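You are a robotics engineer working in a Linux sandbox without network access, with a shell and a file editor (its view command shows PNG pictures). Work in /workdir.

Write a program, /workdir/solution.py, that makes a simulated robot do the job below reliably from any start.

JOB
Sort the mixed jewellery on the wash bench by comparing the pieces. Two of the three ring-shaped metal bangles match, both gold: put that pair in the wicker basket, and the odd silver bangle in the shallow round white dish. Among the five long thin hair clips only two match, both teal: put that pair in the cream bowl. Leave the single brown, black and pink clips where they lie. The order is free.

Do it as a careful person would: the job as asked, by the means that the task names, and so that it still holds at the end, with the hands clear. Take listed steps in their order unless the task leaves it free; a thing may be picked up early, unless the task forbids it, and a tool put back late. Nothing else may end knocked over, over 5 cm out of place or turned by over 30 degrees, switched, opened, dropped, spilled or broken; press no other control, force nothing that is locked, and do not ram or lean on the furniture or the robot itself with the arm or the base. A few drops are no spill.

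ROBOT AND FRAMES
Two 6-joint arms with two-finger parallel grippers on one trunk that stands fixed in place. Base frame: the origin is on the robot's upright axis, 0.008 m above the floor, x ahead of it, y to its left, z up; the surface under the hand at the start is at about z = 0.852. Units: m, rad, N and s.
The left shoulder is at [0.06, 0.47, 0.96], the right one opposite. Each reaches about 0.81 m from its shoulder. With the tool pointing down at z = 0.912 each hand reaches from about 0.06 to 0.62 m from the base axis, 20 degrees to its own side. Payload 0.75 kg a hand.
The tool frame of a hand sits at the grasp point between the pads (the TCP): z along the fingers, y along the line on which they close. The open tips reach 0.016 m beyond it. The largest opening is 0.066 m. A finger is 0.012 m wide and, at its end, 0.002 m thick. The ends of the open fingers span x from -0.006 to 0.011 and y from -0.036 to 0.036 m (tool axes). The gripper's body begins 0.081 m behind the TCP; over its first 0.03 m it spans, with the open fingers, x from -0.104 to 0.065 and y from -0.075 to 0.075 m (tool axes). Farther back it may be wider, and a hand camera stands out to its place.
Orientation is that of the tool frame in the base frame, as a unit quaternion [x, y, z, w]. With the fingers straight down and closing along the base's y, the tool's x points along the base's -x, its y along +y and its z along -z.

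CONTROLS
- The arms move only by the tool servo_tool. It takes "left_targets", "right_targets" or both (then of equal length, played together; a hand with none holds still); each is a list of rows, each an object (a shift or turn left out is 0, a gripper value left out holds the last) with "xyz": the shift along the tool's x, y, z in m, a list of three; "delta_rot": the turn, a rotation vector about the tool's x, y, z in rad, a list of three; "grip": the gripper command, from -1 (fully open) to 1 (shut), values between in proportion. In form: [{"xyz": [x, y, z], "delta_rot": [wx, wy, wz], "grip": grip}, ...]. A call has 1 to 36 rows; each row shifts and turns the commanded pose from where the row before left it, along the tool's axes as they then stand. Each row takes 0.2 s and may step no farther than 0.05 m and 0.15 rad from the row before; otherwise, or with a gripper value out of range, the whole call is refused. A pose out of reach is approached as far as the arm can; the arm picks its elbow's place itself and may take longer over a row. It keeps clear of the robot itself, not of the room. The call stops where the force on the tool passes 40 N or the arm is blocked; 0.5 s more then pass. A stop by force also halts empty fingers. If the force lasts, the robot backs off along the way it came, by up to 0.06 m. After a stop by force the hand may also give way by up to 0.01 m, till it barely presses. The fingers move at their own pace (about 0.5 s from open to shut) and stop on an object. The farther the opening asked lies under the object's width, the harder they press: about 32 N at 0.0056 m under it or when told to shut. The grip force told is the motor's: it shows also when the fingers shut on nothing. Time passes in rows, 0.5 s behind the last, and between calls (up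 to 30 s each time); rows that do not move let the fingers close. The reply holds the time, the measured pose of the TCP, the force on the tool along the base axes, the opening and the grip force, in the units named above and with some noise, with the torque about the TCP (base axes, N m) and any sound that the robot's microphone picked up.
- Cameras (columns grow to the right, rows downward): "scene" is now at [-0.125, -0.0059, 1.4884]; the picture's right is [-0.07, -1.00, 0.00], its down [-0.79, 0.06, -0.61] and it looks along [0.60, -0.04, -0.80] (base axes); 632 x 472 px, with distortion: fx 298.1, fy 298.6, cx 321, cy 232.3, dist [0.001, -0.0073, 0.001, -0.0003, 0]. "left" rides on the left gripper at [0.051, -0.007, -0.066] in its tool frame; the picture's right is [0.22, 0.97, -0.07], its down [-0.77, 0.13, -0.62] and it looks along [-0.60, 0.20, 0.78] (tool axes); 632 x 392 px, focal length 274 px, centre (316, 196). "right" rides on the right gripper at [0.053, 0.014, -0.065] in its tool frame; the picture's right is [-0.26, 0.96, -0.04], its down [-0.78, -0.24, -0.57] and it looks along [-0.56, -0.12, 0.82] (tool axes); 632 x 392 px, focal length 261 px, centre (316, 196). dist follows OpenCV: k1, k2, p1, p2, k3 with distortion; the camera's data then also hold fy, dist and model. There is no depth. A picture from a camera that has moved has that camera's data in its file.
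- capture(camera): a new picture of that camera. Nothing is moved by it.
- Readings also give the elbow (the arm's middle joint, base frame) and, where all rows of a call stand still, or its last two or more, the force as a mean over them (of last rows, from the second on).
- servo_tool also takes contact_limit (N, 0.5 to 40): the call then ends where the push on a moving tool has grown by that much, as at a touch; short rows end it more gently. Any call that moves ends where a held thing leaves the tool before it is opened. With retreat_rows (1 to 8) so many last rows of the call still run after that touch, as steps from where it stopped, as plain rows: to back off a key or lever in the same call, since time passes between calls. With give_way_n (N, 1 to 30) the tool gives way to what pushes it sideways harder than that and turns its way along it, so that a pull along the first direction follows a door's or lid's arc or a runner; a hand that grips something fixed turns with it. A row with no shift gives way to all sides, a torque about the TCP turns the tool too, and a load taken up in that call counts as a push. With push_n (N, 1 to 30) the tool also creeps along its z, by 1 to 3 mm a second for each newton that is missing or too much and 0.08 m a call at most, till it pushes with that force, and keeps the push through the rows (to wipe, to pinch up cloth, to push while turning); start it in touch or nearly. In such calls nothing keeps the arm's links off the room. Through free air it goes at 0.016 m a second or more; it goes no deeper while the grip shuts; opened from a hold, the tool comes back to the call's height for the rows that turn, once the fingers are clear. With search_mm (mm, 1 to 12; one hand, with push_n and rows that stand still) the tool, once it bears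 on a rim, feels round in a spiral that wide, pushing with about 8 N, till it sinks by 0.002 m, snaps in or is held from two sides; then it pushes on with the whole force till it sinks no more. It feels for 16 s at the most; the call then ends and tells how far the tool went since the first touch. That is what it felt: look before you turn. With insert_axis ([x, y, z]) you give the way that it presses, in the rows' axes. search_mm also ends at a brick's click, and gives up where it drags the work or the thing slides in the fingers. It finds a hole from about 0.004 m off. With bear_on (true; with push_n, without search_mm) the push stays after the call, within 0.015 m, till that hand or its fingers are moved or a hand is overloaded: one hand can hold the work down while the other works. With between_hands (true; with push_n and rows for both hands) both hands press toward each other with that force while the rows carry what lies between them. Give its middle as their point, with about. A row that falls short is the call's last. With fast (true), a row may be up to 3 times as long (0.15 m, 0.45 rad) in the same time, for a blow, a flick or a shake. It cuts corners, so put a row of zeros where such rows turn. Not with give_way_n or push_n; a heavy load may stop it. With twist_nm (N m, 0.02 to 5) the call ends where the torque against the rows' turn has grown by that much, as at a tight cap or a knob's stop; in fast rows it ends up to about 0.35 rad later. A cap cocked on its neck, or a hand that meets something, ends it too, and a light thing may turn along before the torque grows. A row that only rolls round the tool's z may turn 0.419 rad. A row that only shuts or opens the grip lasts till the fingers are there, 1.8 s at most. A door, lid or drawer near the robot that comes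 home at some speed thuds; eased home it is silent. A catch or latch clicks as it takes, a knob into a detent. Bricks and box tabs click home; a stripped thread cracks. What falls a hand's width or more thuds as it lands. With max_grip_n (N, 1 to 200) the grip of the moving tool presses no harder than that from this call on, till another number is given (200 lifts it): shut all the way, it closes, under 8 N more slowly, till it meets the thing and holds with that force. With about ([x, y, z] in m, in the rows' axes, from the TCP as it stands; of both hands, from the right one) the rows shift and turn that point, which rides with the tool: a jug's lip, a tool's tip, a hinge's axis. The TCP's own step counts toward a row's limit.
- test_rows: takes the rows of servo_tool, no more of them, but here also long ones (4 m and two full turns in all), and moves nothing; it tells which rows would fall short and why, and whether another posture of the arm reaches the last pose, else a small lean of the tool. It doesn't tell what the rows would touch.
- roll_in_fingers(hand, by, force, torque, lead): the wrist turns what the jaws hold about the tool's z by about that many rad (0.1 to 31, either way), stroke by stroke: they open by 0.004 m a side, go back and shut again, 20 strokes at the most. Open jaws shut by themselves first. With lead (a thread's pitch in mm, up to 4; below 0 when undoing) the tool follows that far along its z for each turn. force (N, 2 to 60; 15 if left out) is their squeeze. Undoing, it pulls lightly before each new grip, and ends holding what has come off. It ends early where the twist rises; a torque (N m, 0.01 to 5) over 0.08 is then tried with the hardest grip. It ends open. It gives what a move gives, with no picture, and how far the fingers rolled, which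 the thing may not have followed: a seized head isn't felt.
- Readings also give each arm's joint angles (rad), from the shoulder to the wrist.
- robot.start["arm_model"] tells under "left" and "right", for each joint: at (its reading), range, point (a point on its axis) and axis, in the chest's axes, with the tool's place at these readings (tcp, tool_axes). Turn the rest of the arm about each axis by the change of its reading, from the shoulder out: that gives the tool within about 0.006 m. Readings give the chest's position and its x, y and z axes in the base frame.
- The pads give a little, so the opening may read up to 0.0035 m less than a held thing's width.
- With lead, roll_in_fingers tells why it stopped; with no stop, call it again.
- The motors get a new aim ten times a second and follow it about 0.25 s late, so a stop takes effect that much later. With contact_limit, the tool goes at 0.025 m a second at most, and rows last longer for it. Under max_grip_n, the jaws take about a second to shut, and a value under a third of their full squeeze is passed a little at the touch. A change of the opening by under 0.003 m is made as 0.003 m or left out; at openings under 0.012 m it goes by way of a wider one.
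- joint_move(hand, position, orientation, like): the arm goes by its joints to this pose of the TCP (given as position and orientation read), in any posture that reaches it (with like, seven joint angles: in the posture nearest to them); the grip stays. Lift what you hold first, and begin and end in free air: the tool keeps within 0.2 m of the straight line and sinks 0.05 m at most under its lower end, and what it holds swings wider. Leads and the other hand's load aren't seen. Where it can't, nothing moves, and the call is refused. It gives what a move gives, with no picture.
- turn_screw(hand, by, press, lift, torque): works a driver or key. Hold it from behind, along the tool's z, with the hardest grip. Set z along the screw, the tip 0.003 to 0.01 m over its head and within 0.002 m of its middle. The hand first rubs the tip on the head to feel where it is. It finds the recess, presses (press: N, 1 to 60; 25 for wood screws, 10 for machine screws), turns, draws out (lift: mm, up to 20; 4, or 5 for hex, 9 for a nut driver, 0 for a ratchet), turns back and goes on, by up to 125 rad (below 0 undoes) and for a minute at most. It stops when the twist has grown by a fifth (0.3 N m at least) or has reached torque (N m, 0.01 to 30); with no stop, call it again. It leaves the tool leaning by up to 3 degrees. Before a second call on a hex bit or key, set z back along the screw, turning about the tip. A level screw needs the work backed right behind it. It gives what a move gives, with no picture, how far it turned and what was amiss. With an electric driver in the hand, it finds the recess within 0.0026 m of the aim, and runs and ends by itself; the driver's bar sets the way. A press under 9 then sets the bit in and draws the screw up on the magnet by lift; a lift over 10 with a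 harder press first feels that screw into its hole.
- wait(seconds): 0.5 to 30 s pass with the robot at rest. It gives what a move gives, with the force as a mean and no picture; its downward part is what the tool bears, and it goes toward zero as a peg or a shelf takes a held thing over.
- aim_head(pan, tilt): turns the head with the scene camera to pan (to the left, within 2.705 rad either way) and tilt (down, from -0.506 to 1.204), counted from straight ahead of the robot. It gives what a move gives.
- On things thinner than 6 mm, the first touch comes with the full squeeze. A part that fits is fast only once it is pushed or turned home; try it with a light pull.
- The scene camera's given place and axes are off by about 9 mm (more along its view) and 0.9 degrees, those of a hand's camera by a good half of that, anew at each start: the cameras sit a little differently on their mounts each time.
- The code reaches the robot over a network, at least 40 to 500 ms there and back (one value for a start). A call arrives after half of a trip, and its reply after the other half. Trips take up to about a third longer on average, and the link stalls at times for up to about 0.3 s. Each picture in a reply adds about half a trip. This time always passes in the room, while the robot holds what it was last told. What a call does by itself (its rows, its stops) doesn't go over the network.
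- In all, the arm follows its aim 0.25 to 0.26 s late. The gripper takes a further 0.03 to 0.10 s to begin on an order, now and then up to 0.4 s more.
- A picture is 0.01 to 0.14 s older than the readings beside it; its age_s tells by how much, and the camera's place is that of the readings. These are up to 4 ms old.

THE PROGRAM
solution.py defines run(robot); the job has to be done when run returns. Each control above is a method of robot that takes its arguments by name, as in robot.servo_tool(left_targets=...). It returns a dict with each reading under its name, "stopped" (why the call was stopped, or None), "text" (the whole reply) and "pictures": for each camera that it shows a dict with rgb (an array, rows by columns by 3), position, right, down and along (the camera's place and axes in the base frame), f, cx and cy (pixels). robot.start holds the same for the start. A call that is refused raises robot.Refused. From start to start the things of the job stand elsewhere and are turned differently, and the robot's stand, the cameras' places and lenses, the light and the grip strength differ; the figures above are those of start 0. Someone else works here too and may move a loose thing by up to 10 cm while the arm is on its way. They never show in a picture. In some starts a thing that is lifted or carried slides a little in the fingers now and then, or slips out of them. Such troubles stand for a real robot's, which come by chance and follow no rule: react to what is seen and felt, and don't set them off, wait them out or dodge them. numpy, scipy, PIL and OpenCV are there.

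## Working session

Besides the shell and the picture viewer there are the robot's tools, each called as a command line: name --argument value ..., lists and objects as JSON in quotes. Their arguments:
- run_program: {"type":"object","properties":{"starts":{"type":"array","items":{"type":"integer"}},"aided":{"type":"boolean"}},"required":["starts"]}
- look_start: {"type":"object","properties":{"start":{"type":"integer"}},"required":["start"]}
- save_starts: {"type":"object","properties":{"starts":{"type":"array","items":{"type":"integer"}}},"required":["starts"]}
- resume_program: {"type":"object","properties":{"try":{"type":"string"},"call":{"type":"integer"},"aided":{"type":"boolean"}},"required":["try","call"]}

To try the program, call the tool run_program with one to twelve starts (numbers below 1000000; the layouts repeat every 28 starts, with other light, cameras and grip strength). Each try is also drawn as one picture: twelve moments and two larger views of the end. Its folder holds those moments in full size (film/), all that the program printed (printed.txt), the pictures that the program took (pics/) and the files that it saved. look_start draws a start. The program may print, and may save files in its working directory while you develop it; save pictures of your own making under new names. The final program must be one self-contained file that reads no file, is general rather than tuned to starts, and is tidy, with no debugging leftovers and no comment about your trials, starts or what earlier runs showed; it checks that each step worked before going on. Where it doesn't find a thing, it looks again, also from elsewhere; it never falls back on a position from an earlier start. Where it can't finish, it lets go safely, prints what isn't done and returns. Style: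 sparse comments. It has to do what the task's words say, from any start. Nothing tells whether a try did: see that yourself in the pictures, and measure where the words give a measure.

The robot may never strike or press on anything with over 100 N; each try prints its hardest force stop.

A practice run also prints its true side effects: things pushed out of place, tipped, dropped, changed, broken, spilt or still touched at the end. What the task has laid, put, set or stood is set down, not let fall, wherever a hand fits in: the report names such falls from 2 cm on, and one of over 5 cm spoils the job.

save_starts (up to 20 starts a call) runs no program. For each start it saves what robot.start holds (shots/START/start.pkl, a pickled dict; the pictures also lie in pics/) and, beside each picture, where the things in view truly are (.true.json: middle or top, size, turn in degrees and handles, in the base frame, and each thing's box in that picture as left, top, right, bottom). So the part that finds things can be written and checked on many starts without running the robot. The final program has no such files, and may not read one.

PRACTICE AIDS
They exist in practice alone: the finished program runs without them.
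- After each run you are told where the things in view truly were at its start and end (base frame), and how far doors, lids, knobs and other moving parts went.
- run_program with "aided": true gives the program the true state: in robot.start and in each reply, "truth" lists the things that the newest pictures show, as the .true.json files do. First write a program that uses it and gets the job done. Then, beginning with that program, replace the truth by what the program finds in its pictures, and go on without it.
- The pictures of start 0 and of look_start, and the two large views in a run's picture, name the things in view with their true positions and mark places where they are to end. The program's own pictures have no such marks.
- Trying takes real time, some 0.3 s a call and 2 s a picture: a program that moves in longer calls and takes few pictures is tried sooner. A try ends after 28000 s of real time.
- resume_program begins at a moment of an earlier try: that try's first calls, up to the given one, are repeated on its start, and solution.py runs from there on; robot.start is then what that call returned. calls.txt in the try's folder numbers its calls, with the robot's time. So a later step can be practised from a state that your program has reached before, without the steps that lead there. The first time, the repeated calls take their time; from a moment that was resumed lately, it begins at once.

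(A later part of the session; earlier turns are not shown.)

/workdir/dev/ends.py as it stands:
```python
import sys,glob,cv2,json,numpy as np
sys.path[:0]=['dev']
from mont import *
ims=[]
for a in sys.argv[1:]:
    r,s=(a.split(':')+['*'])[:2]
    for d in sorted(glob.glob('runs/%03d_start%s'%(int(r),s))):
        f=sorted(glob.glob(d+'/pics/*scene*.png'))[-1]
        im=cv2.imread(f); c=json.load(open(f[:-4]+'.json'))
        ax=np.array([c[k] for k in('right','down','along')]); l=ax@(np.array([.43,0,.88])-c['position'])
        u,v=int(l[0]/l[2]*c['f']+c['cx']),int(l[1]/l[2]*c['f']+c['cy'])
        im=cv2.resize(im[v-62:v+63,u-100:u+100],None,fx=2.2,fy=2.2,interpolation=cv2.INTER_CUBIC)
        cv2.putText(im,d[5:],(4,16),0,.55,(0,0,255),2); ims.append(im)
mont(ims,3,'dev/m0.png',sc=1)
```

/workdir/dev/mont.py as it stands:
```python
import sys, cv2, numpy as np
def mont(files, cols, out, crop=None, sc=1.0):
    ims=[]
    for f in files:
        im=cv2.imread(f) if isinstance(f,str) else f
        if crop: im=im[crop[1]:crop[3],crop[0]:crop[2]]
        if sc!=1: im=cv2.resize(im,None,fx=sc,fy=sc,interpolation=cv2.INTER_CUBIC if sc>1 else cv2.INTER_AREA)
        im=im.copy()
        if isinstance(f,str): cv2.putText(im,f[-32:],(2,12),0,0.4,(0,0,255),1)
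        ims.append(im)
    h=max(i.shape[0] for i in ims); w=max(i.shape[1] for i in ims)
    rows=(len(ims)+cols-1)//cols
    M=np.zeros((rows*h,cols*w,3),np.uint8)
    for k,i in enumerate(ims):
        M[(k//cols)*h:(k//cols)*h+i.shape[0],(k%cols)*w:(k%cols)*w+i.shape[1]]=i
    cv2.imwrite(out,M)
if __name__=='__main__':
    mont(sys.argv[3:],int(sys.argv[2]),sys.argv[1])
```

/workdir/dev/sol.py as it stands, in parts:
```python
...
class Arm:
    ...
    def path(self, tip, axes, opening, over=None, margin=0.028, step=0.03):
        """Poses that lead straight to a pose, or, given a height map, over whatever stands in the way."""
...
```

run_program --starts '[210,211,212,213,214,215,216,217,218,219]'

```text
start 210: the program ran to its end; ended at 452 s after 316 calls; force stops 1, the hardest at 40 N; side effects: none; picture: runs/039_start210/film.png
truly, at the start (base frame, m): bangle middle [0.5, 0.241, 0.875], turned 157.0 degrees; guest basket top [0.42, 0.064, 0.875], turned 2.0 degrees; bangle middle [0.349, 0.207, 0.875], turned 91.0 degrees; hair clip middle [0.37, -0.272, 0.871], turned -78.0 degrees; salts bowl top [0.365, -0.101, 0.874], turned 180.0 degrees; hair clip middle [0.321, -0.226, 0.871], turned -97.0 degrees; bangle middle [0.527, -0.123, 0.875], turned 46.0 degrees; spare soap dish top [0.608, 0.025, 0.874], turned -103.0 degrees; hair clip middle [0.449, -0.379, 0.871], turned 59.0 degrees; hair clip middle [0.504, 0.431, 0.871], turned 46.0 degrees; hair clip middle [0.283, -0.206, 0.871], turned 91.0 degrees; salts bowl middle [0.365, -0.101, 0.896], turned 180.0 degrees; hair clip jaw middle [0.321, -0.223, 0.879], turned to -0.0 degrees (shut 0.0, open 19.0); hair clip jaw middle [0.284, -0.209, 0.879], turned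 to -0.0 degrees (shut 0.0, open 19.0); hair clip jaw middle [0.37, -0.269, 0.879], turned to -0.0 degrees (shut 0.0, open 19.0); guest basket middle [0.42, 0.064, 0.893], turned 2.0 degrees
truly, at the end (base frame, m): bangle middle [0.379, 0.046, 0.881], turned 155.0 degrees; guest basket top [0.421, 0.062, 0.875], turned 3.0 degrees; bangle middle [0.456, 0.062, 0.881], turned 94.0 degrees; hair clip middle [0.35, -0.113, 0.89], turned -85.0 degrees; salts bowl top [0.352, -0.107, 0.874], turned -175.0 degrees; hair clip middle [0.353, -0.101, 0.9], turned 154.0 degrees; bangle middle [0.606, 0.027, 0.88], turned -31.0 degrees; spare soap dish top [0.607, 0.025, 0.874], turned -104.0 degrees; hair clip middle [0.449, -0.379, 0.871], turned 59.0 degrees; hair clip middle [0.504, 0.431, 0.871], turned 46.0 degrees; hair clip middle [0.283, -0.206, 0.871], turned 91.0 degrees; hair clip jaw middle [0.448, -0.382, 0.879], turned to -0.0 degrees (shut 0.0, open 19.0); hand lotion pump middle [0.574, -0.512, 1.036], slid to -0.0 (shut 0.0, open 0.013); hair clip jaw middle [0.502, 0.429, 0.879], turned to -0.0 degrees (shut 0.0, open 19.0); hair clip jaw middle [0.284, -0.209, 0.879], turned to -0.0 degrees (shut 0.0, open 19.0); pot lid middle [0.536, -0.348, 0.914], turned -96.0 degrees
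truly, parts that move: hair clip jaw turns from 0 (shut) to 19 (open) degrees: -0 at the start, -0 to -0 on the way, -0 at the end; hair clip jaw turns from 0 (shut) to 19 (open) degrees: -0 at the start, -0 to -0 on the way, -0 at the end; hair clip jaw turns from 0 (shut) to 19 (open) degrees: -0 at the start, -0 to -0 on the way, -0 at the end; hair clip jaw turns from 0 (shut) to 19 (open) degrees: -0 at the start, -0 to -0 on the way, -0 at the end; hair clip jaw turns from 0 (shut) to 19 (open) degrees: -0 at the start, -0 to -0 on the way, -0 at the end; hand lotion pump slides from 0 (shut) to 13 (open) mm: -0 at the start, -0 to -0 on the way, -0 at the end; soap blanks drawer slides from 0 (shut) to 328 (open) mm: 0 at the start, 0 to 0 on the way, 0 at the end; hair clip jaw turns from 0 (shut) to 19 (open) degrees: -0 at the start, -0 to -0 on the way, -0 at the end
A move ended early: stopped in row 1 (right hand): the held thing left the tool; the commanded pose is now the measured one
A move ended early: stopped in row 6 (right hand): the force on the tool passed its limit at 40 N (the readings are from after the stop); the commanded pose is now the measured one
All five pieces are sorted.

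start 211: the program ran to its end; ended at 337 s after 255 calls; force stops 0; side effects: none; picture: runs/039_start211/film.png
truly, at the start (base frame, m): bangle middle [0.463, 0.304, 0.862], turned -84.0 degrees; guest basket top [0.395, 0.111, 0.862], turned -6.0 degrees; bangle middle [0.32, 0.267, 0.862], turned 101.0 degrees; salts bowl top [0.455, -0.089, 0.861], turned -67.0 degrees; hair clip middle [0.51, -0.275, 0.858], turned 129.0 degrees; bangle middle [0.581, -0.03, 0.862], turned -80.0 degrees; spare soap dish top [0.611, 0.071, 0.86], turned -67.0 degrees; hair clip middle [0.54, -0.382, 0.858], turned -90.0 degrees; hair clip middle [0.334, 0.326, 0.858], turned -18.0 degrees; hair clip middle [0.359, -0.089, 0.858], turned -69.0 degrees; hair clip jaw middle [0.358, -0.086, 0.865], turned to -0.0 degrees (shut 0.0, open 19.0); salts bowl middle [0.455, -0.089, 0.882], turned -67.0 degrees; soap bar middle [0.525, 0.747, 0.869], turned -92.0 degrees; plain soap blank middle [0.513, 0.856, 0.868], turned -82.0 degrees; guest basket middle [0.395, 0.111, 0.881], turned -6.0 degrees; cleaning sponge middle [0.548, 0.629, 0.874]
truly, at the end (base frame, m): bangle middle [0.36, 0.112, 0.868], turned -63.0 degrees; guest basket top [0.398, 0.113, 0.862], turned -6.0 degrees; bangle middle [0.437, 0.119, 0.868], turned 118.0 degrees; hair clip middle [0.467, -0.096, 0.887], turned -121.0 degrees; salts bowl top [0.453, -0.09, 0.861], turned -69.0 degrees; hair clip middle [0.448, -0.088, 0.876], turned 150.0 degrees; bangle middle [0.611, 0.07, 0.867], turned -51.0 degrees; spare soap dish top [0.611, 0.071, 0.86], turned -67.0 degrees; hair clip middle [0.54, -0.382, 0.858], turned -90.0 degrees; hair clip middle [0.334, 0.326, 0.858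], turned -18.0 degrees; hair clip middle [0.359, -0.089, 0.858], turned -69.0 degrees; hair clip jaw middle [0.331, 0.327, 0.865], turned to -0.0 degrees (shut 0.0, open 19.0); wooden spatula middle [0.54, 0.426, 0.858], turned -80.0 degrees; hair clip jaw middle [0.54, -0.379, 0.865], turned to -0.0 degrees (shut 0.0, open 19.0); cleaning sponge middle [0.548, 0.629, 0.874]; face mask cup middle [0.608, 0.404, 0.886], turned -84.0 degrees
truly, parts that move: hair clip jaw turns from 0 (shut) to 19 (open) degrees: -0 at the start, -0 to -0 on the way, -0 at the end; hair clip jaw turns from 0 (shut) to 19 (open) degrees: -0 at the start, -0 to -0 on the way, -0 at the end; hair clip jaw turns from 0 (shut) to 19 (open) degrees: -0 at the start, -0 to -0 on the way, -0 at the end; hair clip jaw turns from 0 (shut) to 19 (open) degrees: -0 at the start, -0 to -0 on the way, -0 at the end; hair clip jaw turns from 0 (shut) to 19 (open) degrees: -0 at the start, -0 to -0 on the way, -0 at the end; hair clip jaw turns from 0 (shut) to 19 (open) degrees: -0 at the start, -0 to -0 on the way, -0 at the end; soap blanks drawer slides from 0 (shut) to 328 (open) mm: 0 at the start, 0 to 0 on the way, 0 at the end; oils drawer slides from 0 (shut) to 328 (open) mm: 0 at the start, 0 to 0 on the way, 0 at the end
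All five pieces are sorted.

start 212: the program ran to its end; ended at 257 s after 255 calls; force stops 0; side effects: none; picture: runs/039_start212/film.png
truly, at the start (base frame, m): bangle middle [0.405, 0.333, 0.875], turned 41.0 degrees; guest basket top [0.336, 0.143, 0.875], turned 5.0 degrees; bangle middle [0.282, 0.358, 0.875], turned -89.0 degrees; hair clip middle [0.377, -0.153, 0.871], turned -21.0 degrees; salts bowl top [0.386, -0.065, 0.874], turned -94.0 degrees; hair clip middle [0.311, -0.251, 0.871], turned 87.0 degrees; bangle middle [0.542, -0.02, 0.875], turned -159.0 degrees; spare soap dish top [0.575, 0.108, 0.873], turned -82.0 degrees; hair clip middle [0.402, 0.478, 0.871], turned -31.0 degrees; hair clip middle [0.311, -0.12, 0.871], turned -93.0 degrees; guest basket middle [0.336, 0.143, 0.895], turned 5.0 degrees; hair clip jaw middle [0.312, -0.117, 0.878], turned to -0.0 degrees (shut 0.0, open 19.0); salts bowl middle [0.386, -0.065, 0.896], turned -94.0 degrees; hair clip jaw middle [0.374, -0.152, 0.878], turned to -0.0 degrees (shut 0.0, open 19.0); hair clip jaw middle [0.311, -0.254, 0.878], turned to -0.0 degrees (shut 0.0, open 19.0); water jug middle [0.555, 0.28, 0.932], turned -124.0 degrees
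truly, at the end (base frame, m): bangle middle [0.301, 0.131, 0.881], turned 4.0 degrees; guest basket top [0.337, 0.145, 0.875], turned 5.0 degrees; bangle middle [0.381, 0.169, 0.881], turned -124.0 degrees; salts bowl top [0.386, -0.064, 0.874], turned -94.0 degrees; hair clip middle [0.392, -0.066, 0.906], turned 77.0 degrees; bangle middle [0.577, 0.11, 0.88], turned -159.0 degrees; spare soap dish top [0.576, 0.108, 0.873], turned -82.0 degrees; hair clip middle [0.402, 0.478, 0.871], turned -31.0 degrees; hair clip middle [0.311, -0.12, 0.871], turned -93.0 degrees; hair clip jaw middle [0.4, 0.479, 0.878], turned to -0.0 degrees (shut 0.0, open 19.0); hair clip jaw middle [0.432, -0.297, 0.878], turned to -0.0 degrees (shut 0.0, open 19.0); wooden spatula middle [0.488, 0.469, 0.871], turned -80.0 degrees; face mask cup middle [0.556, 0.445, 0.899], turned -84.0 degrees; guest basket middle [0.337, 0.145, 0.895], turned 5.0 degrees; water jug middle [0.555, 0.28, 0.932], turned -124.0 degrees; cleaning sponge middle [0.499, 0.671, 0.887]
truly, parts that move: hair clip jaw turns from 0 (shut) to 19 (open) degrees: -0 at the start, -0 to -0 on the way, -0 at the end; hair clip jaw turns from 0 (shut) to 19 (open) degrees: -0 at the start, -0 to -0 on the way, -0 at the end; hair clip jaw turns from 0 (shut) to 19 (open) degrees: -0 at the start, -0 to -0 on the way, -0 at the end; hair clip jaw turns from 0 (shut) to 19 (open) degrees: -0 at the start, -0 to -0 on the way, -0 at the end; hair clip jaw turns from 0 (shut) to 19 (open) degrees: -0 at the start, -0 to -0 on the way, -0 at the end; soap blanks drawer slides from 0 (shut) to 328 (open) mm: 0 at the start, 0 to 0 on the way, 0 at the end; hair clip jaw turns from 0 (shut) to 19 (open) degrees: -0 at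 the start, -0 to -0 on the way, -0 at the end; wax drawer slides from 0 (shut) to 328 (open) mm: 0 at the start, 0 to 0 on the way, 0 at the end
All five pieces are sorted.

start 213: the program ran to its end; ended at 306 s after 273 calls; force stops 0; side effects: none; picture: runs/039_start213/film.png
truly, at the start (base frame, m): bangle middle [0.491, 0.28, 0.867], turned -89.0 degrees; guest basket top [0.395, 0.122, 0.867], turned 175.0 degrees; bangle middle [0.353, 0.285, 0.867], turned -68.0 degrees; hair clip middle [0.535, -0.23, 0.863], turned 19.0 degrees; salts bowl top [0.433, -0.144, 0.866], turned 80.0 degrees; hair clip middle [0.357, -0.359, 0.863], turned 113.0 degrees; bangle middle [0.553, -0.115, 0.867], turned -26.0 degrees; spare soap dish top [0.603, 0.049, 0.866], turned -74.0 degrees; hair clip middle [0.481, -0.328, 0.863], turned -154.0 degrees; hair clip middle [0.313, -0.14, 0.863], turned 86.0 degrees; guest basket middle [0.395, 0.122, 0.887], turned 175.0 degrees; hair clip jaw middle [0.313, -0.143, 0.87], turned to -0.0 degrees (shut 0.0, open 19.0); salts bowl middle [0.433, -0.144, 0.885], turned 80.0 degrees; hair clip jaw middle [0.358, -0.362, 0.87], turned to -0.0 degrees (shut 0.0, open 19.0); hair clip jaw middle [0.532, -0.231, 0.87], turned to -0.0 degrees (shut 0.0, open 19.0); hair clip jaw middle [0.483, -0.327, 0.87], turned to -0.0 degrees (shut 0.0, open 19.0)
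truly, at the end (base frame, m): bangle middle [0.441, 0.128, 0.873], turned -52.0 degrees; guest basket top [0.395, 0.122, 0.867], turned 175.0 degrees; bangle middle [0.357, 0.109, 0.873], turned -81.0 degrees; hair clip middle [0.427, -0.151, 0.889], turned -8.0 degrees; salts bowl top [0.432, -0.144, 0.866], turned 80.0 degrees; hair clip middle [0.429, -0.141, 0.883], turned -177.0 degrees; bangle middle [0.601, 0.047, 0.872], turned 38.0 degrees; spare soap dish top [0.603, 0.049, 0.866], turned -74.0 degrees; hair clip middle [0.481, -0.328, 0.863], turned -154.0 degrees; hair clip middle [0.313, -0.14, 0.863], turned 86.0 degrees; hair clip jaw middle [0.456, 0.411, 0.87], turned to -0.0 degrees (shut 0.0, open 19.0); hair clip jaw middle [0.483, -0.327, 0.87], turned to -0.0 degrees (shut 0.0, open 19.0); hand lotion pump middle [0.633, -0.476, 1.028], slid to -0.0 (shut 0.0, open 0.013); hair clip jaw middle [0.313, -0.143, 0.87], turned to -0.0 degrees (shut 0.0, open 19.0); wooden spatula middle [0.576, 0.403, 0.863], turned -87.0 degrees; hair clip jaw middle [0.425, -0.156, 0.894], turned to -0.0 degrees (shut 0.0, open 19.0)
truly, parts that move: hair clip jaw turns from 0 (shut) to 19 (open) degrees: -0 at the start, -0 to -0 on the way, -0 at the end; hair clip jaw turns from 0 (shut) to 19 (open) degrees: -0 at the start, -0 to -0 on the way, -0 at the end; hair clip jaw turns from 0 (shut) to 19 (open) degrees: -0 at the start, -0 to -0 on the way, -0 at the end; hair clip jaw turns from 0 (shut) to 19 (open) degrees: -0 at the start, -0 to -0 on the way, -0 at the end; hair clip jaw turns from 0 (shut) to 19 (open) degrees: -0 at the start, -0 to -0 on the way, -0 at the end; hand lotion pump slides from 0 (shut) to 13 (open) mm: -0 at the start,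 -0 to -0 on the way, -0 at the end; soap blanks drawer slides from 0 (shut) to 328 (open) mm: 0 at the start, 0 to 0 on the way, 0 at the end; hair clip jaw turns from 0 (shut) to 19 (open) degrees: -0 at the start, -0 to -0 on the way, -0 at the end
All five pieces are sorted.

start 214: the program ran to its end; ended at 256 s after 268 calls; force stops 0; side effects: none; picture: runs/039_start214/film.png
truly, at the start (base frame, m): bangle middle [0.439, 0.328, 0.862], turned 7.0 degrees; guest basket top [0.37, 0.154, 0.862], turned 180.0 degrees; bangle middle [0.35, 0.309, 0.862], turned 75.0 degrees; hair clip middle [0.405, -0.281, 0.857], turned 88.0 degrees; salts bowl top [0.413, -0.07, 0.86], turned -113.0 degrees; hair clip middle [0.27, -0.249, 0.857], turned -5.0 degrees; bangle middle [0.537, -0.033, 0.862], turned 16.0 degrees; spare soap dish top [0.563, 0.085, 0.86], turned -83.0 degrees; hair clip middle [0.371, -0.309, 0.857], turned -120.0 degrees; hair clip middle [0.39, 0.414, 0.857], turned -123.0 degrees; hair clip middle [0.287, -0.099, 0.857], turned -129.0 degrees; hair clip jaw middle [0.289, -0.096, 0.865], turned to -0.0 degrees (shut 0.0, open 19.0); guest basket middle [0.37, 0.154, 0.883], turned 180.0 degrees; salts bowl middle [0.413, -0.07, 0.882], turned -113.0 degrees; hair clip jaw middle [0.267, -0.248, 0.865], turned to -0.0 degrees (shut 0.0, open 19.0); hair clip jaw middle [0.405, -0.284, 0.865], turned to -0.0 degrees (shut 0.0, open 19.0)
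truly, at the end (base frame, m): bangle middle [0.337, 0.139, 0.868], turned -9.0 degrees; guest basket top [0.37, 0.154, 0.862], turned 180.0 degrees; bangle middle [0.41, 0.166, 0.868], turned 85.0 degrees; hair clip middle [0.411, -0.073, 0.882], turned 116.0 degrees; salts bowl top [0.413, -0.07, 0.86], turned -113.0 degrees; hair clip middle [0.418, -0.077, 0.894], turned 34.0 degrees; bangle middle [0.559, 0.083, 0.867], turned 20.0 degrees; spare soap dish top [0.563, 0.085, 0.86], turned -83.0 degrees; hair clip middle [0.367, -0.308, 0.857], turned -120.0 degrees; hair clip middle [0.287, -0.099, 0.857], turned -129.0 degrees; hair clip jaw middle [0.392, 0.417, 0.865], turned to -0.0 degrees (shut 0.0, open 19.0); hair clip jaw middle [0.369, -0.305, 0.865], turned to -0.0 degrees (shut 0.0, open 19.0); hand lotion pump middle [0.579, -0.464, 1.022], slid to -0.0 (shut 0.0, open 0.013); monday lid middle [0.508, -0.588, 0.873], turned to -0.0 degrees (shut 0.0, open 120.0); hand lotion bottle middle [0.579, -0.455, 0.926], turned -5.0 degrees; tuesday lid middle [0.508, -0.609, 0.873], turned to -0.0 degrees (shut 0.0, open 120.0)
truly, parts that move: hair clip jaw turns from 0 (shut) to 19 (open) degrees: -0 at the start, -0 to -0 on the way, -0 at the end; hair clip jaw turns from 0 (shut) to 19 (open) degrees: -0 at the start, -0 to -0 on the way, -0 at the end; hair clip jaw turns from 0 (shut) to 19 (open) degrees: -0 at the start, -0 to -0 on the way, -0 at the end; hair clip jaw turns from 0 (shut) to 19 (open) degrees: -0 at the start, -0 to -0 on the way, -0 at the end; hair clip jaw turns from 0 (shut) to 19 (open) degrees: -0 at the start, -0 to -0 on the way, -0 at the end; hand lotion pump slides from 0 (shut) to 13 (open) mm: -0 at the start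, -0 to -0 on the way, -0 at the end; soap blanks drawer slides from 0 (shut) to 328 (open) mm: 0 at the start, 0 to 0 on the way, 0 at the end; hair clip jaw turns from 0 (shut) to 19 (open) degrees: -0 at the start, -0 to -0 on the way, -0 at the end
All five pieces are sorted.

start 215: the program ran to its end; ended at 361 s after 290 calls; force stops 0; side effects: none; picture: runs/039_start215/film.png
truly, at the start (base frame, m): bangle middle [0.524, 0.295, 0.874], turned -93.0 degrees; guest basket top [0.434, 0.126, 0.874], turned -175.0 degrees; bangle middle [0.425, 0.345, 0.874], turned -88.0 degrees; hair clip middle [0.474, -0.309, 0.869], turned -130.0 degrees; salts bowl top [0.452, -0.12, 0.872], turned -105.0 degrees; hair clip middle [0.429, -0.228, 0.869], turned 174.0 degrees; bangle middle [0.555, -0.095, 0.874], turned 179.0 degrees; spare soap dish top [0.645, 0.062, 0.872], turned -77.0 degrees; hair clip middle [0.423, -0.413, 0.869], turned 117.0 degrees; hair clip middle [0.461, 0.49, 0.869], turned 117.0 degrees; hair clip middle [0.323, -0.205, 0.869], turned -110.0 degrees; hair clip jaw middle [0.324, -0.203, 0.876], turned to -0.0 degrees (shut 0.0, open 19.0); salts bowl middle [0.452, -0.12, 0.892], turned -105.0 degrees; hair clip jaw middle [0.432, -0.228, 0.876], turned to -0.0 degrees (shut 0.0, open 19.0); hair clip jaw middle [0.462, 0.488, 0.876], turned to -0.0 degrees (shut 0.0, open 19.0); guest basket middle [0.434, 0.126, 0.892], turned -175.0 degrees
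truly, at the end (base frame, m): bangle middle [0.474, 0.142, 0.88], turned -36.0 degrees; guest basket top [0.433, 0.124, 0.874], turned -176.0 degrees; bangle middle [0.402, 0.108, 0.88], turned -126.0 degrees; hair clip middle [0.446, -0.125, 0.887], turned -139.0 degrees; salts bowl top [0.449, -0.122, 0.872], turned -105.0 degrees; hair clip middle [0.448, -0.124, 0.898], turned -133.0 degrees; bangle middle [0.643, 0.061, 0.879], turned 159.0 degrees; spare soap dish top [0.645, 0.062, 0.872], turned -77.0 degrees; hair clip middle [0.423, -0.413, 0.869], turned 117.0 degrees; hair clip middle [0.461, 0.49, 0.869], turned 117.0 degrees; hair clip middle [0.323, -0.205, 0.869], turned -110.0 degrees; hair clip jaw middle [0.424, -0.415, 0.876], turned to -0.0 degrees (shut 0.0, open 19.0); hair clip jaw middle [0.462, 0.488, 0.876], turned to -0.0 degrees (shut 0.0, open 19.0); hair clip jaw middle [0.324, -0.203, 0.876], turned to -0.0 degrees (shut 0.0, open 19.0); hand lotion pump middle [0.613, -0.474, 1.035], slid to -0.0 (shut 0.0, open 0.013); monday lid middle [0.542, -0.597, 0.886], turned to -0.0 degrees (shut 0.0, open 120.0)
truly, parts that move: hair clip jaw turns from 0 (shut) to 19 (open) degrees: -0 at the start, -0 to -0 on the way, -0 at the end; hair clip jaw turns from 0 (shut) to 19 (open) degrees: -0 at the start, -0 to -0 on the way, -0 at the end; hair clip jaw turns from 0 (shut) to 19 (open) degrees: -0 at the start, -0 to -0 on the way, -0 at the end; hair clip jaw turns from 0 (shut) to 19 (open) degrees: -0 at the start, -0 to -0 on the way, -0 at the end; hair clip jaw turns from 0 (shut) to 19 (open) degrees: -0 at the start, -0 to -0 on the way, -0 at the end; hair clip jaw turns from 0 (shut) to 19 (open) degrees: -0 at the start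, -0 to -0 on the way, -0 at the end; soap blanks drawer slides from 0 (shut) to 328 (open) mm: 0 at the start, 0 to 0 on the way, 0 at the end; hair clip jaw turns from 0 (shut) to 19 (open) degrees: -0 at the start, -0 to -0 on the way, -0 at the end
All five pieces are sorted.

start 216: the program ran to its end; ended at 369 s after 302 calls; force stops 0; side effects: none; picture: runs/039_start216/film.png
truly, at the start (base frame, m): bangle middle [0.422, 0.256, 0.86], turned -108.0 degrees; guest basket top [0.37, 0.101, 0.86], turned -164.0 degrees; bangle middle [0.316, 0.337, 0.86], turned 138.0 degrees; hair clip middle [0.461, -0.19, 0.855], turned 5.0 degrees; salts bowl top [0.372, -0.097, 0.858], turned 124.0 degrees; hair clip middle [0.361, -0.29, 0.855], turned -169.0 degrees; bangle middle [0.507, -0.085, 0.86], turned -172.0 degrees; spare soap dish top [0.576, 0.089, 0.858], turned -102.0 degrees; hair clip middle [0.465, -0.247, 0.855], turned 62.0 degrees; hair clip middle [0.419, 0.435, 0.855], turned 7.0 degrees; hair clip middle [0.291, -0.19, 0.855], turned 59.0 degrees; salts bowl middle [0.372, -0.097, 0.879], turned 124.0 degrees; hair clip jaw middle [0.29, -0.192, 0.862], turned to -0.0 degrees (shut 0.0, open 19.0); guest basket middle [0.37, 0.101, 0.878], turned -164.0 degrees; hair clip jaw middle [0.459, -0.19, 0.862], turned to -0.0 degrees (shut 0.0, open 19.0); hair clip jaw middle [0.364, -0.289, 0.862], turned to -0.0 degrees (shut 0.0, open 19.0)
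truly, at the end (base frame, m): bangle middle [0.413, 0.101, 0.866], turned -87.0 degrees; guest basket top [0.371, 0.1, 0.86], turned -164.0 degrees; bangle middle [0.335, 0.084, 0.866], turned 97.0 degrees; hair clip middle [0.362, -0.106, 0.888], turned -34.0 degrees; hair clip middle [0.366, -0.096, 0.879], turned -133.0 degrees; bangle middle [0.578, 0.088, 0.865], turned -96.0 degrees; spare soap dish top [0.576, 0.089, 0.858], turned -102.0 degrees; hair clip middle [0.465, -0.247, 0.855], turned 62.0 degrees; hair clip middle [0.419, 0.435, 0.855], turned 7.0 degrees; hair clip middle [0.291, -0.19, 0.855], turned 59.0 degrees; hair clip jaw middle [0.417, 0.434, 0.862], turned to -0.0 degrees (shut 0.0, open 19.0); hair clip jaw middle [0.29, -0.192, 0.862], turned to -0.0 degrees (shut 0.0, open 19.0); wooden spatula middle [0.501, 0.411, 0.855], turned -81.0 degrees; hair clip jaw middle [0.464, -0.249, 0.862], turned to -0.0 degrees (shut 0.0, open 19.0); cleaning sponge middle [0.515, 0.613, 0.871]; face mask cup middle [0.568, 0.386, 0.884], turned -85.0 degrees
truly, parts that move: hair clip jaw turns from 0 (shut) to 19 (open) degrees: -0 at the start, -0 to -0 on the way, -0 at the end; hair clip jaw turns from 0 (shut) to 19 (open) degrees: -0 at the start, -0 to -0 on the way, -0 at the end; hair clip jaw turns from 0 (shut) to 19 (open) degrees: -0 at the start, -0 to -0 on the way, -0 at the end; hair clip jaw turns from 0 (shut) to 19 (open) degrees: -0 at the start, -0 to -0 on the way, -0 at the end; hair clip jaw turns from 0 (shut) to 19 (open) degrees: -0 at the start, -0 to -0 on the way, -0 at the end; hair clip jaw turns from 0 (shut) to 19 (open) degrees: -0 at the start, -0 to -0 on the way, -0 at the end; soap blanks drawer slides from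 0 (shut) to 328 (open) mm: 0 at the start, 0 to 0 on the way, 0 at the end; wax drawer slides from 0 (shut) to 328 (open) mm: 0 at the start, 0 to 0 on the way, 0 at the end
A move ended early: stopped in row 1 (left hand): the held thing left the tool; the commanded pose is now the measured one
The silver bangle slipped out of the fingers.
All five pieces are sorted.

start 217: the program ran to its end; ended at 241 s after 251 calls; force stops 0; side effects: none; picture: runs/039_start217/film.png
truly, at the start (base frame, m): bangle middle [0.448, 0.204, 0.861], turned -1.0 degrees; guest basket top [0.381, 0.064, 0.861], turned 1.0 degrees; bangle middle [0.331, 0.259, 0.861], turned 36.0 degrees; hair clip middle [0.35, -0.214, 0.857], turned 164.0 degrees; salts bowl top [0.356, -0.11, 0.86], turned -98.0 degrees; hair clip middle [0.364, -0.26, 0.857], turned -155.0 degrees; bangle middle [0.506, -0.083, 0.861], turned 43.0 degrees; spare soap dish top [0.572, 0.026, 0.86], turned -90.0 degrees; hair clip middle [0.344, -0.442, 0.857], turned 157.0 degrees; hair clip middle [0.303, 0.436, 0.857], turned -62.0 degrees; hair clip middle [0.266, -0.079, 0.857], turned 98.0 degrees; salts bowl middle [0.356, -0.11, 0.881], turned -98.0 degrees; hair clip jaw middle [0.352, -0.215, 0.864], turned to -0.0 degrees (shut 0.0, open 19.0); guest basket middle [0.381, 0.064, 0.879], turned 1.0 degrees; hair clip jaw middle [0.266, -0.082, 0.864], turned to -0.0 degrees (shut 0.0, open 19.0); hair clip jaw middle [0.366, -0.259, 0.864], turned to -0.0 degrees (shut 0.0, open 19.0)
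truly, at the end (base frame, m): bangle middle [0.419, 0.075, 0.867], turned 51.0 degrees; guest basket top [0.38, 0.063, 0.861], turned 1.0 degrees; bangle middle [0.347, 0.053, 0.867], turned 10.0 degrees; hair clip middle [0.348, -0.12, 0.887], turned 143.0 degrees; salts bowl top [0.354, -0.114, 0.86], turned -101.0 degrees; hair clip middle [0.348, -0.115, 0.875], turned -141.0 degrees; bangle middle [0.572, 0.022, 0.866], turned 7.0 degrees; spare soap dish top [0.572, 0.026, 0.86], turned -90.0 degrees; hair clip middle [0.344, -0.442, 0.857], turned 157.0 degrees; hair clip middle [0.303, 0.436, 0.857], turned -62.0 degrees; hair clip middle [0.266, -0.079, 0.857], turned 98.0 degrees; hair clip jaw middle [0.302, 0.439, 0.864], turned to -0.0 degrees (shut 0.0, open 19.0); hair clip jaw middle [0.346, -0.444, 0.864], turned to -0.0 degrees (shut 0.0, open 19.0); hand lotion pump middle [0.574, -0.492, 1.022], slid to -0.0 (shut 0.0, open 0.013); pot lid middle [0.523, -0.332, 0.9], turned -92.0 degrees; hand balm pot middle [0.523, -0.332, 0.878], turned -92.0 degrees
truly, parts that move: hair clip jaw turns from 0 (shut) to 19 (open) degrees: -0 at the start, -0 to -0 on the way, -0 at the end; hair clip jaw turns from 0 (shut) to 19 (open) degrees: -0 at the start, -0 to -0 on the way, -0 at the end; hair clip jaw turns from 0 (shut) to 19 (open) degrees: -0 at the start, -0 to -0 on the way, -0 at the end; hair clip jaw turns from 0 (shut) to 19 (open) degrees: -0 at the start, -0 to -0 on the way, -0 at the end; hair clip jaw turns from 0 (shut) to 19 (open) degrees: -0 at the start, -0 to -0 on the way, -0 at the end; hand lotion pump slides from 0 (shut) to 13 (open) mm: -0 at the start, -0 to -0 on the way, -0 at the end; soap blanks drawer slides from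 0 (shut) to 328 (open) mm: 0 at the start, 0 to 0 on the way, 0 at the end; hair clip jaw turns from 0 (shut) to 19 (open) degrees: -0 at the start, -0 to -0 on the way, -0 at the end
All five pieces are sorted.

start 218: the program ran to its end; ended at 260 s after 255 calls; force stops 0; side effects: none; picture: runs/039_start218/film.png
truly, at the start (base frame, m): bangle middle [0.541, 0.339, 0.867], turned 161.0 degrees; guest basket top [0.425, 0.054, 0.867], turned -3.0 degrees; bangle middle [0.377, 0.203, 0.867], turned 136.0 degrees; hair clip middle [0.448, -0.351, 0.863], turned 20.0 degrees; salts bowl top [0.411, -0.101, 0.866], turned 54.0 degrees; hair clip middle [0.29, -0.264, 0.863], turned 54.0 degrees; bangle middle [0.524, -0.125, 0.867], turned -94.0 degrees; spare soap dish top [0.631, -0.002, 0.866], turned -97.0 degrees; hair clip middle [0.42, -0.467, 0.863], turned 173.0 degrees; hair clip middle [0.383, 0.375, 0.863], turned -1.0 degrees; hair clip middle [0.328, -0.109, 0.863], turned -98.0 degrees; hair clip jaw middle [0.329, -0.106, 0.87], turned to -0.0 degrees (shut 0.0, open 19.0); salts bowl middle [0.411, -0.101, 0.886], turned 54.0 degrees; hair clip jaw middle [0.288, -0.267, 0.87], turned to -0.0 degrees (shut 0.0, open 19.0); guest basket middle [0.425, 0.054, 0.886], turned -3.0 degrees; hair clip jaw middle [0.446, -0.352, 0.87], turned to -0.0 degrees (shut 0.0, open 19.0)
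truly, at the end (base frame, m): bangle middle [0.468, 0.056, 0.873], turned 171.0 degrees; guest basket top [0.424, 0.053, 0.867], turned -3.0 degrees; bangle middle [0.384, 0.037, 0.873], turned 168.0 degrees; hair clip middle [0.41, -0.101, 0.89], turned 42.0 degrees; salts bowl top [0.411, -0.1, 0.866], turned 55.0 degrees; hair clip middle [0.409, -0.105, 0.88], turned 42.0 degrees; bangle middle [0.636, -0.002, 0.872], turned -128.0 degrees; spare soap dish top [0.632, -0.003, 0.866], turned -99.0 degrees; hair clip middle [0.42, -0.467, 0.863], turned 173.0 degrees; hair clip middle [0.383, 0.375, 0.863], turned -1.0 degrees; hair clip middle [0.328, -0.109, 0.863], turned -98.0 degrees; hair clip jaw middle [0.381, 0.375, 0.87], turned to -0.0 degrees (shut 0.0, open 19.0); hair clip jaw middle [0.423, -0.467, 0.87], turned to -0.0 degrees (shut 0.0, open 19.0); hand lotion pump middle [0.603, -0.512, 1.028], slid to -0.0 (shut 0.0, open 0.013); pot lid middle [0.558, -0.351, 0.901], turned -94.0 degrees; hand balm pot middle [0.558, -0.351, 0.882], turned -94.0 degrees
truly, parts that move: hair clip jaw turns from 0 (shut) to 19 (open) degrees: -0 at the start, -0 to -0 on the way, -0 at the end; hair clip jaw turns from 0 (shut) to 19 (open) degrees: -0 at the start, -0 to -0 on the way, -0 at the end; hair clip jaw turns from 0 (shut) to 19 (open) degrees: -0 at the start, -0 to -0 on the way, -0 at the end; hair clip jaw turns from 0 (shut) to 19 (open) degrees: -0 at the start, -0 to -0 on the way, -0 at the end; hair clip jaw turns from 0 (shut) to 19 (open) degrees: -0 at the start, -0 to -0 on the way, -0 at the end; hand lotion pump slides from 0 (shut) to 13 (open) mm: -0 at the start, -0 to -0 on the way, -0 at the end; hair clip jaw turns from 0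 (shut) to 19 (open) degrees: -0 at the start, -0 to -0 on the way, -0 at the end; soap blanks drawer slides from 0 (shut) to 328 (open) mm: 0 at the start, 0 to 0 on the way, 0 at the end
All five pieces are sorted.

start 219: the program ran to its end; ended at 249 s after 254 calls; force stops 0; side effects: none; picture: runs/039_start219/film.png
truly, at the start (base frame, m): bangle middle [0.407, 0.185, 0.865], turned -102.0 degrees; guest basket top [0.357, 0.023, 0.865], turned 0.0 degrees; bangle middle [0.328, 0.159, 0.865], turned -80.0 degrees; hair clip middle [0.457, -0.199, 0.86], turned -95.0 degrees; salts bowl top [0.349, -0.16, 0.863], turned -112.0 degrees; hair clip middle [0.407, -0.298, 0.86], turned 5.0 degrees; bangle middle [0.516, -0.108, 0.865], turned -78.0 degrees; spare soap dish top [0.568, 0.012, 0.863], turned -77.0 degrees; hair clip middle [0.399, -0.342, 0.86], turned -154.0 degrees; hair clip middle [0.378, 0.439, 0.86], turned -107.0 degrees; hair clip middle [0.254, -0.253, 0.86], turned 89.0 degrees; salts bowl middle [0.349, -0.16, 0.885], turned -112.0 degrees; hair clip jaw middle [0.254, -0.255, 0.868], turned to -0.0 degrees (shut 0.0, open 19.0); hair clip jaw middle [0.457, -0.196, 0.868], turned to -0.0 degrees (shut 0.0, open 19.0); guest basket middle [0.357, 0.023, 0.885], turned 0.0 degrees; hair clip jaw middle [0.404, -0.298, 0.868], turned to -0.0 degrees (shut 0.0, open 19.0)
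truly, at the end (base frame, m): bangle middle [0.317, 0.032, 0.871], turned -38.0 degrees; guest basket top [0.357, 0.023, 0.865], turned 0.0 degrees; bangle middle [0.405, 0.033, 0.871], turned -48.0 degrees; hair clip middle [0.365, -0.17, 0.889], turned -149.0 degrees; salts bowl top [0.35, -0.16, 0.863], turned -114.0 degrees; hair clip middle [0.35, -0.159, 0.884], turned 0.0 degrees; bangle middle [0.569, 0.012, 0.87], turned -112.0 degrees; spare soap dish top [0.568, 0.012, 0.863], turned -77.0 degrees; hair clip middle [0.399, -0.342, 0.86], turned -154.0 degrees; hair clip middle [0.378, 0.439, 0.86], turned -107.0 degrees; hair clip middle [0.254, -0.253, 0.86], turned 89.0 degrees; hair clip jaw middle [0.378, 0.442, 0.868], turned to -0.0 degrees (shut 0.0, open 19.0); hair clip jaw middle [0.402, -0.34, 0.868], turned to -0.0 degrees (shut 0.0, open 19.0); hair clip jaw middle [0.254, -0.255, 0.868], turned to -0.0 degrees (shut 0.0, open 19.0); hand lotion pump middle [0.563, -0.518, 1.025], slid to -0.0 (shut 0.0, open 0.013); pot lid middle [0.511, -0.359, 0.899], turned -91.0 degrees
truly, parts that move: hair clip jaw turns from 0 (shut) to 19 (open) degrees: -0 at the start, -0 to -0 on the way, -0 at the end; hair clip jaw turns from 0 (shut) to 19 (open) degrees: -0 at the start, -0 to -0 on the way, -0 at the end; hair clip jaw turns from 0 (shut) to 19 (open) degrees: -0 at the start, -0 to -0 on the way, -0 at the end; hair clip jaw turns from 0 (shut) to 19 (open) degrees: -0 at the start, -0 to -0 on the way, -0 at the end; hair clip jaw turns from 0 (shut) to 19 (open) degrees: -0 at the start, -0 to -0 on the way, -0 at the end; hand lotion pump slides from 0 (shut) to 13 (open) mm: -0 at the start, -0 to -0 on the way, -0 at the end; soap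 blanks drawer slides from 0 (shut) to 328 (open) mm: 0 at the start, 0 to 0 on the way, 0 at the end; hair clip jaw turns from 0 (shut) to 19 (open) degrees: -0 at the start, -0 to -0 on the way, -0 at the end
All five pieces are sorted.
```

```bash
cd /workdir && cp solution.py dev/final_039.py && python3 dev/ends.py 39; grep -n -i -E "stop|left the tool" runs/039_start210/calls.txt runs/039_start216/calls.txt | cut -c1-300; head -5 runs/039_start210/calls.txt | cut -c1-300
```

```text
1 2.7 s servo_tool
2 3.9 s servo_tool
3 4.1 s capture
4 6.7 s servo_tool
5 7.9 s servo_tool
```

View /workdir/dev/m0.png

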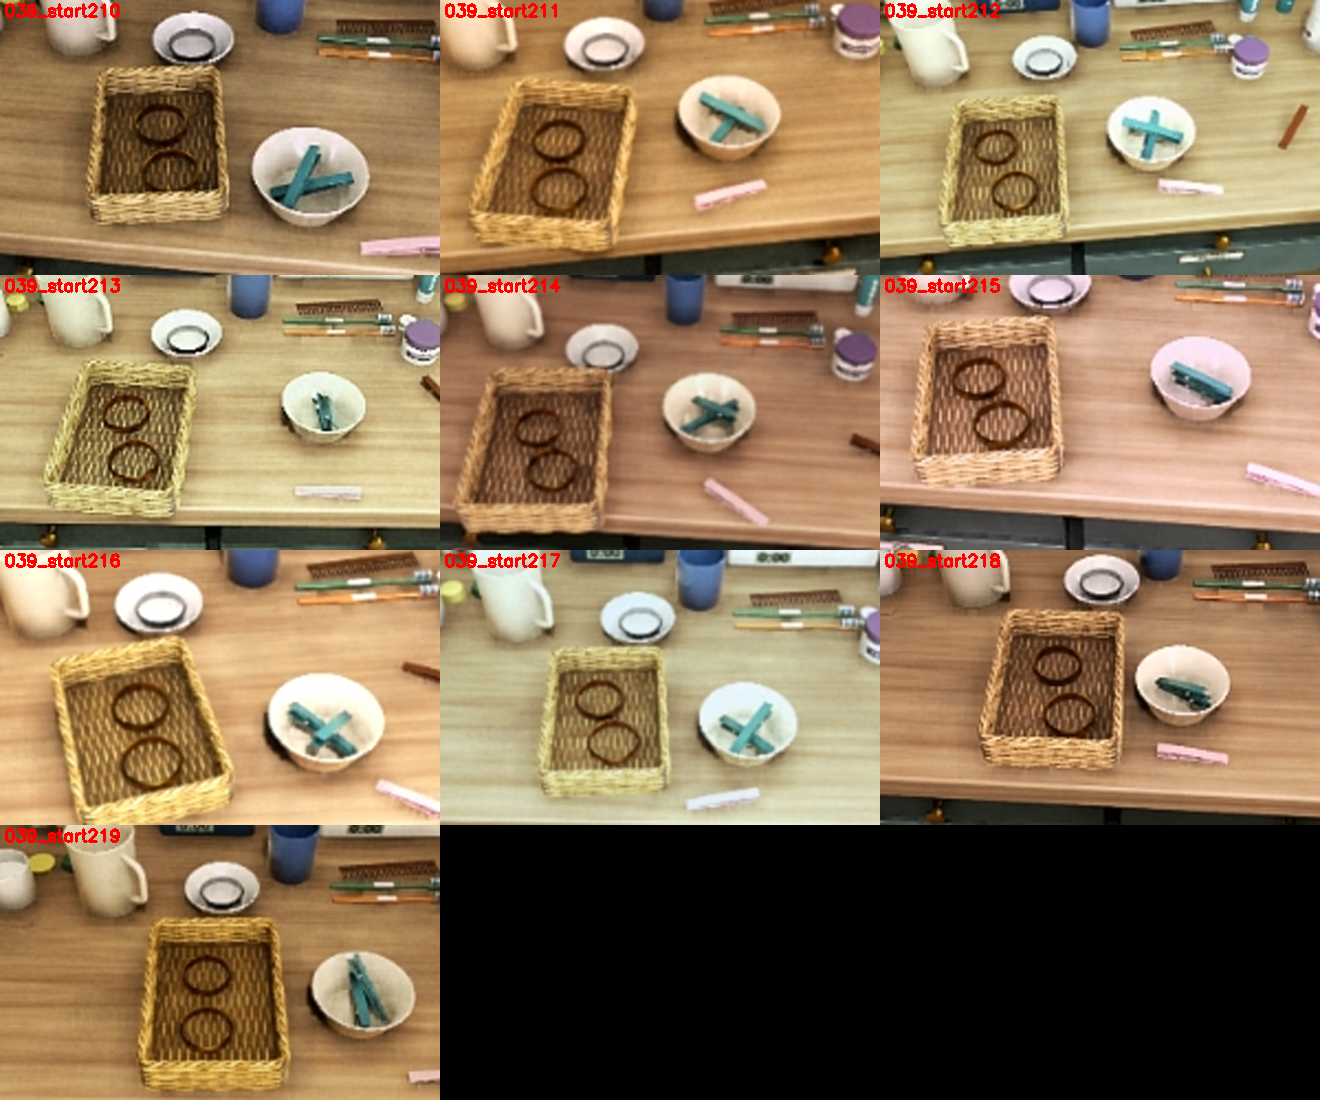

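View /workdir/runs/039_start210/film.png

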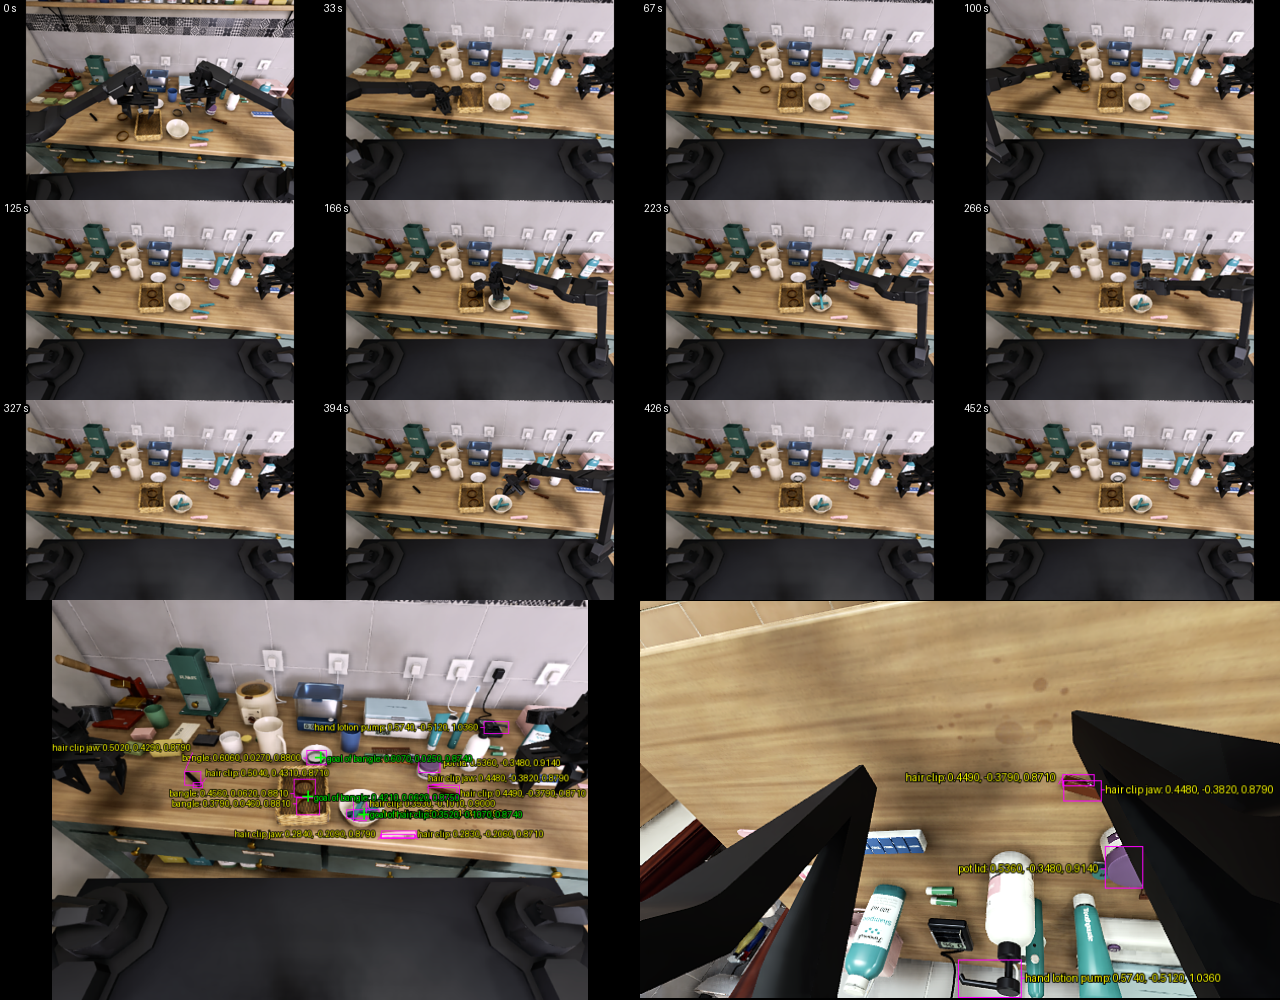

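```bash
cd /workdir && ls runs/039_start210/pics/*.png | xargs -n1 basename | tr '\n' ' '; echo; grep capture runs/039_start210/calls.txt | awk '{printf "%s:%s ", $1,$2}'; echo; ls runs/039_start216/pics/*.png | xargs -n1 basename | tr '\n' ' '; echo; grep capture runs/039_start216/calls.txt | awk '{printf "%s:%s ", $1,$2}'; cat dev/mont.py
```

```text
000_left.png 000_right.png 000_scene.png 003_left.png 007_right.png 009_scene.png 011_left.png 012_scene.png 014_left.png 016_left.png 040_scene.png 042_scene.png 046_scene.png 062_left.png 065_scene.png 067_left.png 071_left.png 098_scene.png 100_scene.png 103_scene.png 120_left.png 123_scene.png 125_right.png 126_scene.png 128_right.png 131_right.png 135_right.png 160_scene.png 162_scene.png 163_right.png 166_scene.png 177_right.png 179_scene.png 181_right.png 184_right.png 188_right.png 214_scene.png 216_scene.png 217_right.png 220_scene.png 233_right.png 235_scene.png 237_right.png 238_scene.png 240_scene.png 242_right.png 245_right.png 247_right.png 250_right.png 272_scene.png 274_left.png 277_left.png 281_right.png 284_right.png 287_right.png 289_right.png 316_scene.png 318_scene.png 319_right.png 321_scene.png 322_right.png 325_scene.png 344_scene.png 346_left.png 
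3:4.1 6:8.1 8:10.0 10:14.7 11:15.3 13:18.1 15:20.3 35:41.6 37:44.4 41:48.3 55:63.5 57:67.2 59:72.2 62:75.4 85:99.8 87:103.2 90:106.2 105:122.0 107:125.4 109:130.9 110:131.3 112:133.4 115:136.4 118:138.7 141:162.8 143:166.0 144:166.4 147:168.9 157:179.9 159:183.7 161:189.8 164:192.9 167:195.3 191:219.3 193:223.1 194:223.5 197:226.0 209:238.9 211:242.1 213:248.1 214:248.8 216:252.4 218:257.4 221:260.7 223:262.3 226:264.9 246:288.4 248:296.2 250:308.5 253:331.3 255:362.1 258:365.4 260:366.9 286:394.0 288:398.9 289:399.3 291:401.1 292:401.5 295:404.7 313:426.6 315:434.6 
000_left.png 000_right.png 000_scene.png 003_left.png 007_right.png 009_scene.png 011_left.png 015_left.png 018_left.png 041_scene.png 043_scene.png 047_scene.png 064_left.png 067_scene.png 069_left.png 072_left.png 095_scene.png 097_scene.png 101_scene.png 119_left.png 122_scene.png 124_right.png 130_right.png 132_right.png 157_scene.png 159_scene.png 160_right.png 163_scene.png 175_right.png 177_scene.png 179_right.png 184_right.png 212_scene.png 214_scene.png 215_right.png 217_scene.png 231_right.png 233_scene.png 235_left.png 237_left.png 263_scene.png 267_scene.png 269_left.png 272_left.png 282_scene.png 284_left.png 287_left.png 313_scene.png 315_scene.png 316_left.png 319_scene.png 330_left.png 332_scene.png 
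3:4.0 6:8.2 8:10.0 10:13.9 13:17.0 16:19.6 35:39.8 37:43.3 41:47.3 56:63.5 58:66.9 60:71.5 62:73.8 82:95.3 84:98.1 88:102.3 104:120.7 106:124.1 108:128.5 113:133.6 115:135.0 137:158.2 139:161.6 140:162.0 143:164.7 154:177.1 156:180.2 158:186.6 162:190.6 188:218.2 190:221.3 191:221.8 193:223.7 206:237.8 208:241.0 210:248.3 212:250.9 236:276.9 240:284.4 242:291.2 245:294.7 254:307.0 256:313.8 259:317.4 283:342.8 285:348.1 286:348.6 289:351.8 300:364.7 302:368.9 import sys, cv2, numpy as np
def mont(files, cols, out, crop=None, sc=1.0):
    ims=[]
    for f in files:
        im=cv2.imread(f) if isinstance(f,str) else f
        if crop: im=im[crop[1]:crop[3],crop[0]:crop[2]]
        if sc!=1: im=cv2.resize(im,None,fx=sc,fy=sc,interpolation=cv2.INTER_CUBIC if sc>1 else cv2.INTER_AREA)
        im=im.copy()
        if isinstance(f,str): cv2.putText(im,f[-32:],(2,12),0,0.4,(0,0,255),1)
        ims.append(im)
    h=max(i.shape[0] for i in ims); w=max(i.shape[1] for i in ims)
    rows=(len(ims)+cols-1)//cols
    M=np.zeros((rows*h,cols*w,3),np.uint8)
    for k,i in enumerate(ims):
        M[(k//cols)*h:(k//cols)*h+i.shape[0],(k%cols)*w:(k%cols)*w+i.shape[1]]=i
    cv2.imwrite(out,M)
if __name__=='__main__':
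    mont(sys.argv[3:],int(sys.argv[2]),sys.argv[1])
```

```bash
cd /workdir && python3 - <<'E'
import sys; sys.path.insert(0,'dev')
from mont import *
d='runs/039_start210/pics/'
def get(n):
    im=cv2.imread(d+n+'.png')
    if 'scene' in n: im=cv2.resize(im[140:289,230:470],(632,392),interpolation=cv2.INTER_CUBIC)
    cv2.putText(im,n,(4,24),0,.9,(0,0,255),2); return im
mont([get(n) for n in '235_scene 237_right 240_scene 242_right 250_right 272_scene 281_right 289_right 316_scene 318_scene 319_right 321_scene 322_right 325_scene 344_scene'.split()],3,'dev/m0.png',sc=.72)
E
```

```text
(no output)
```

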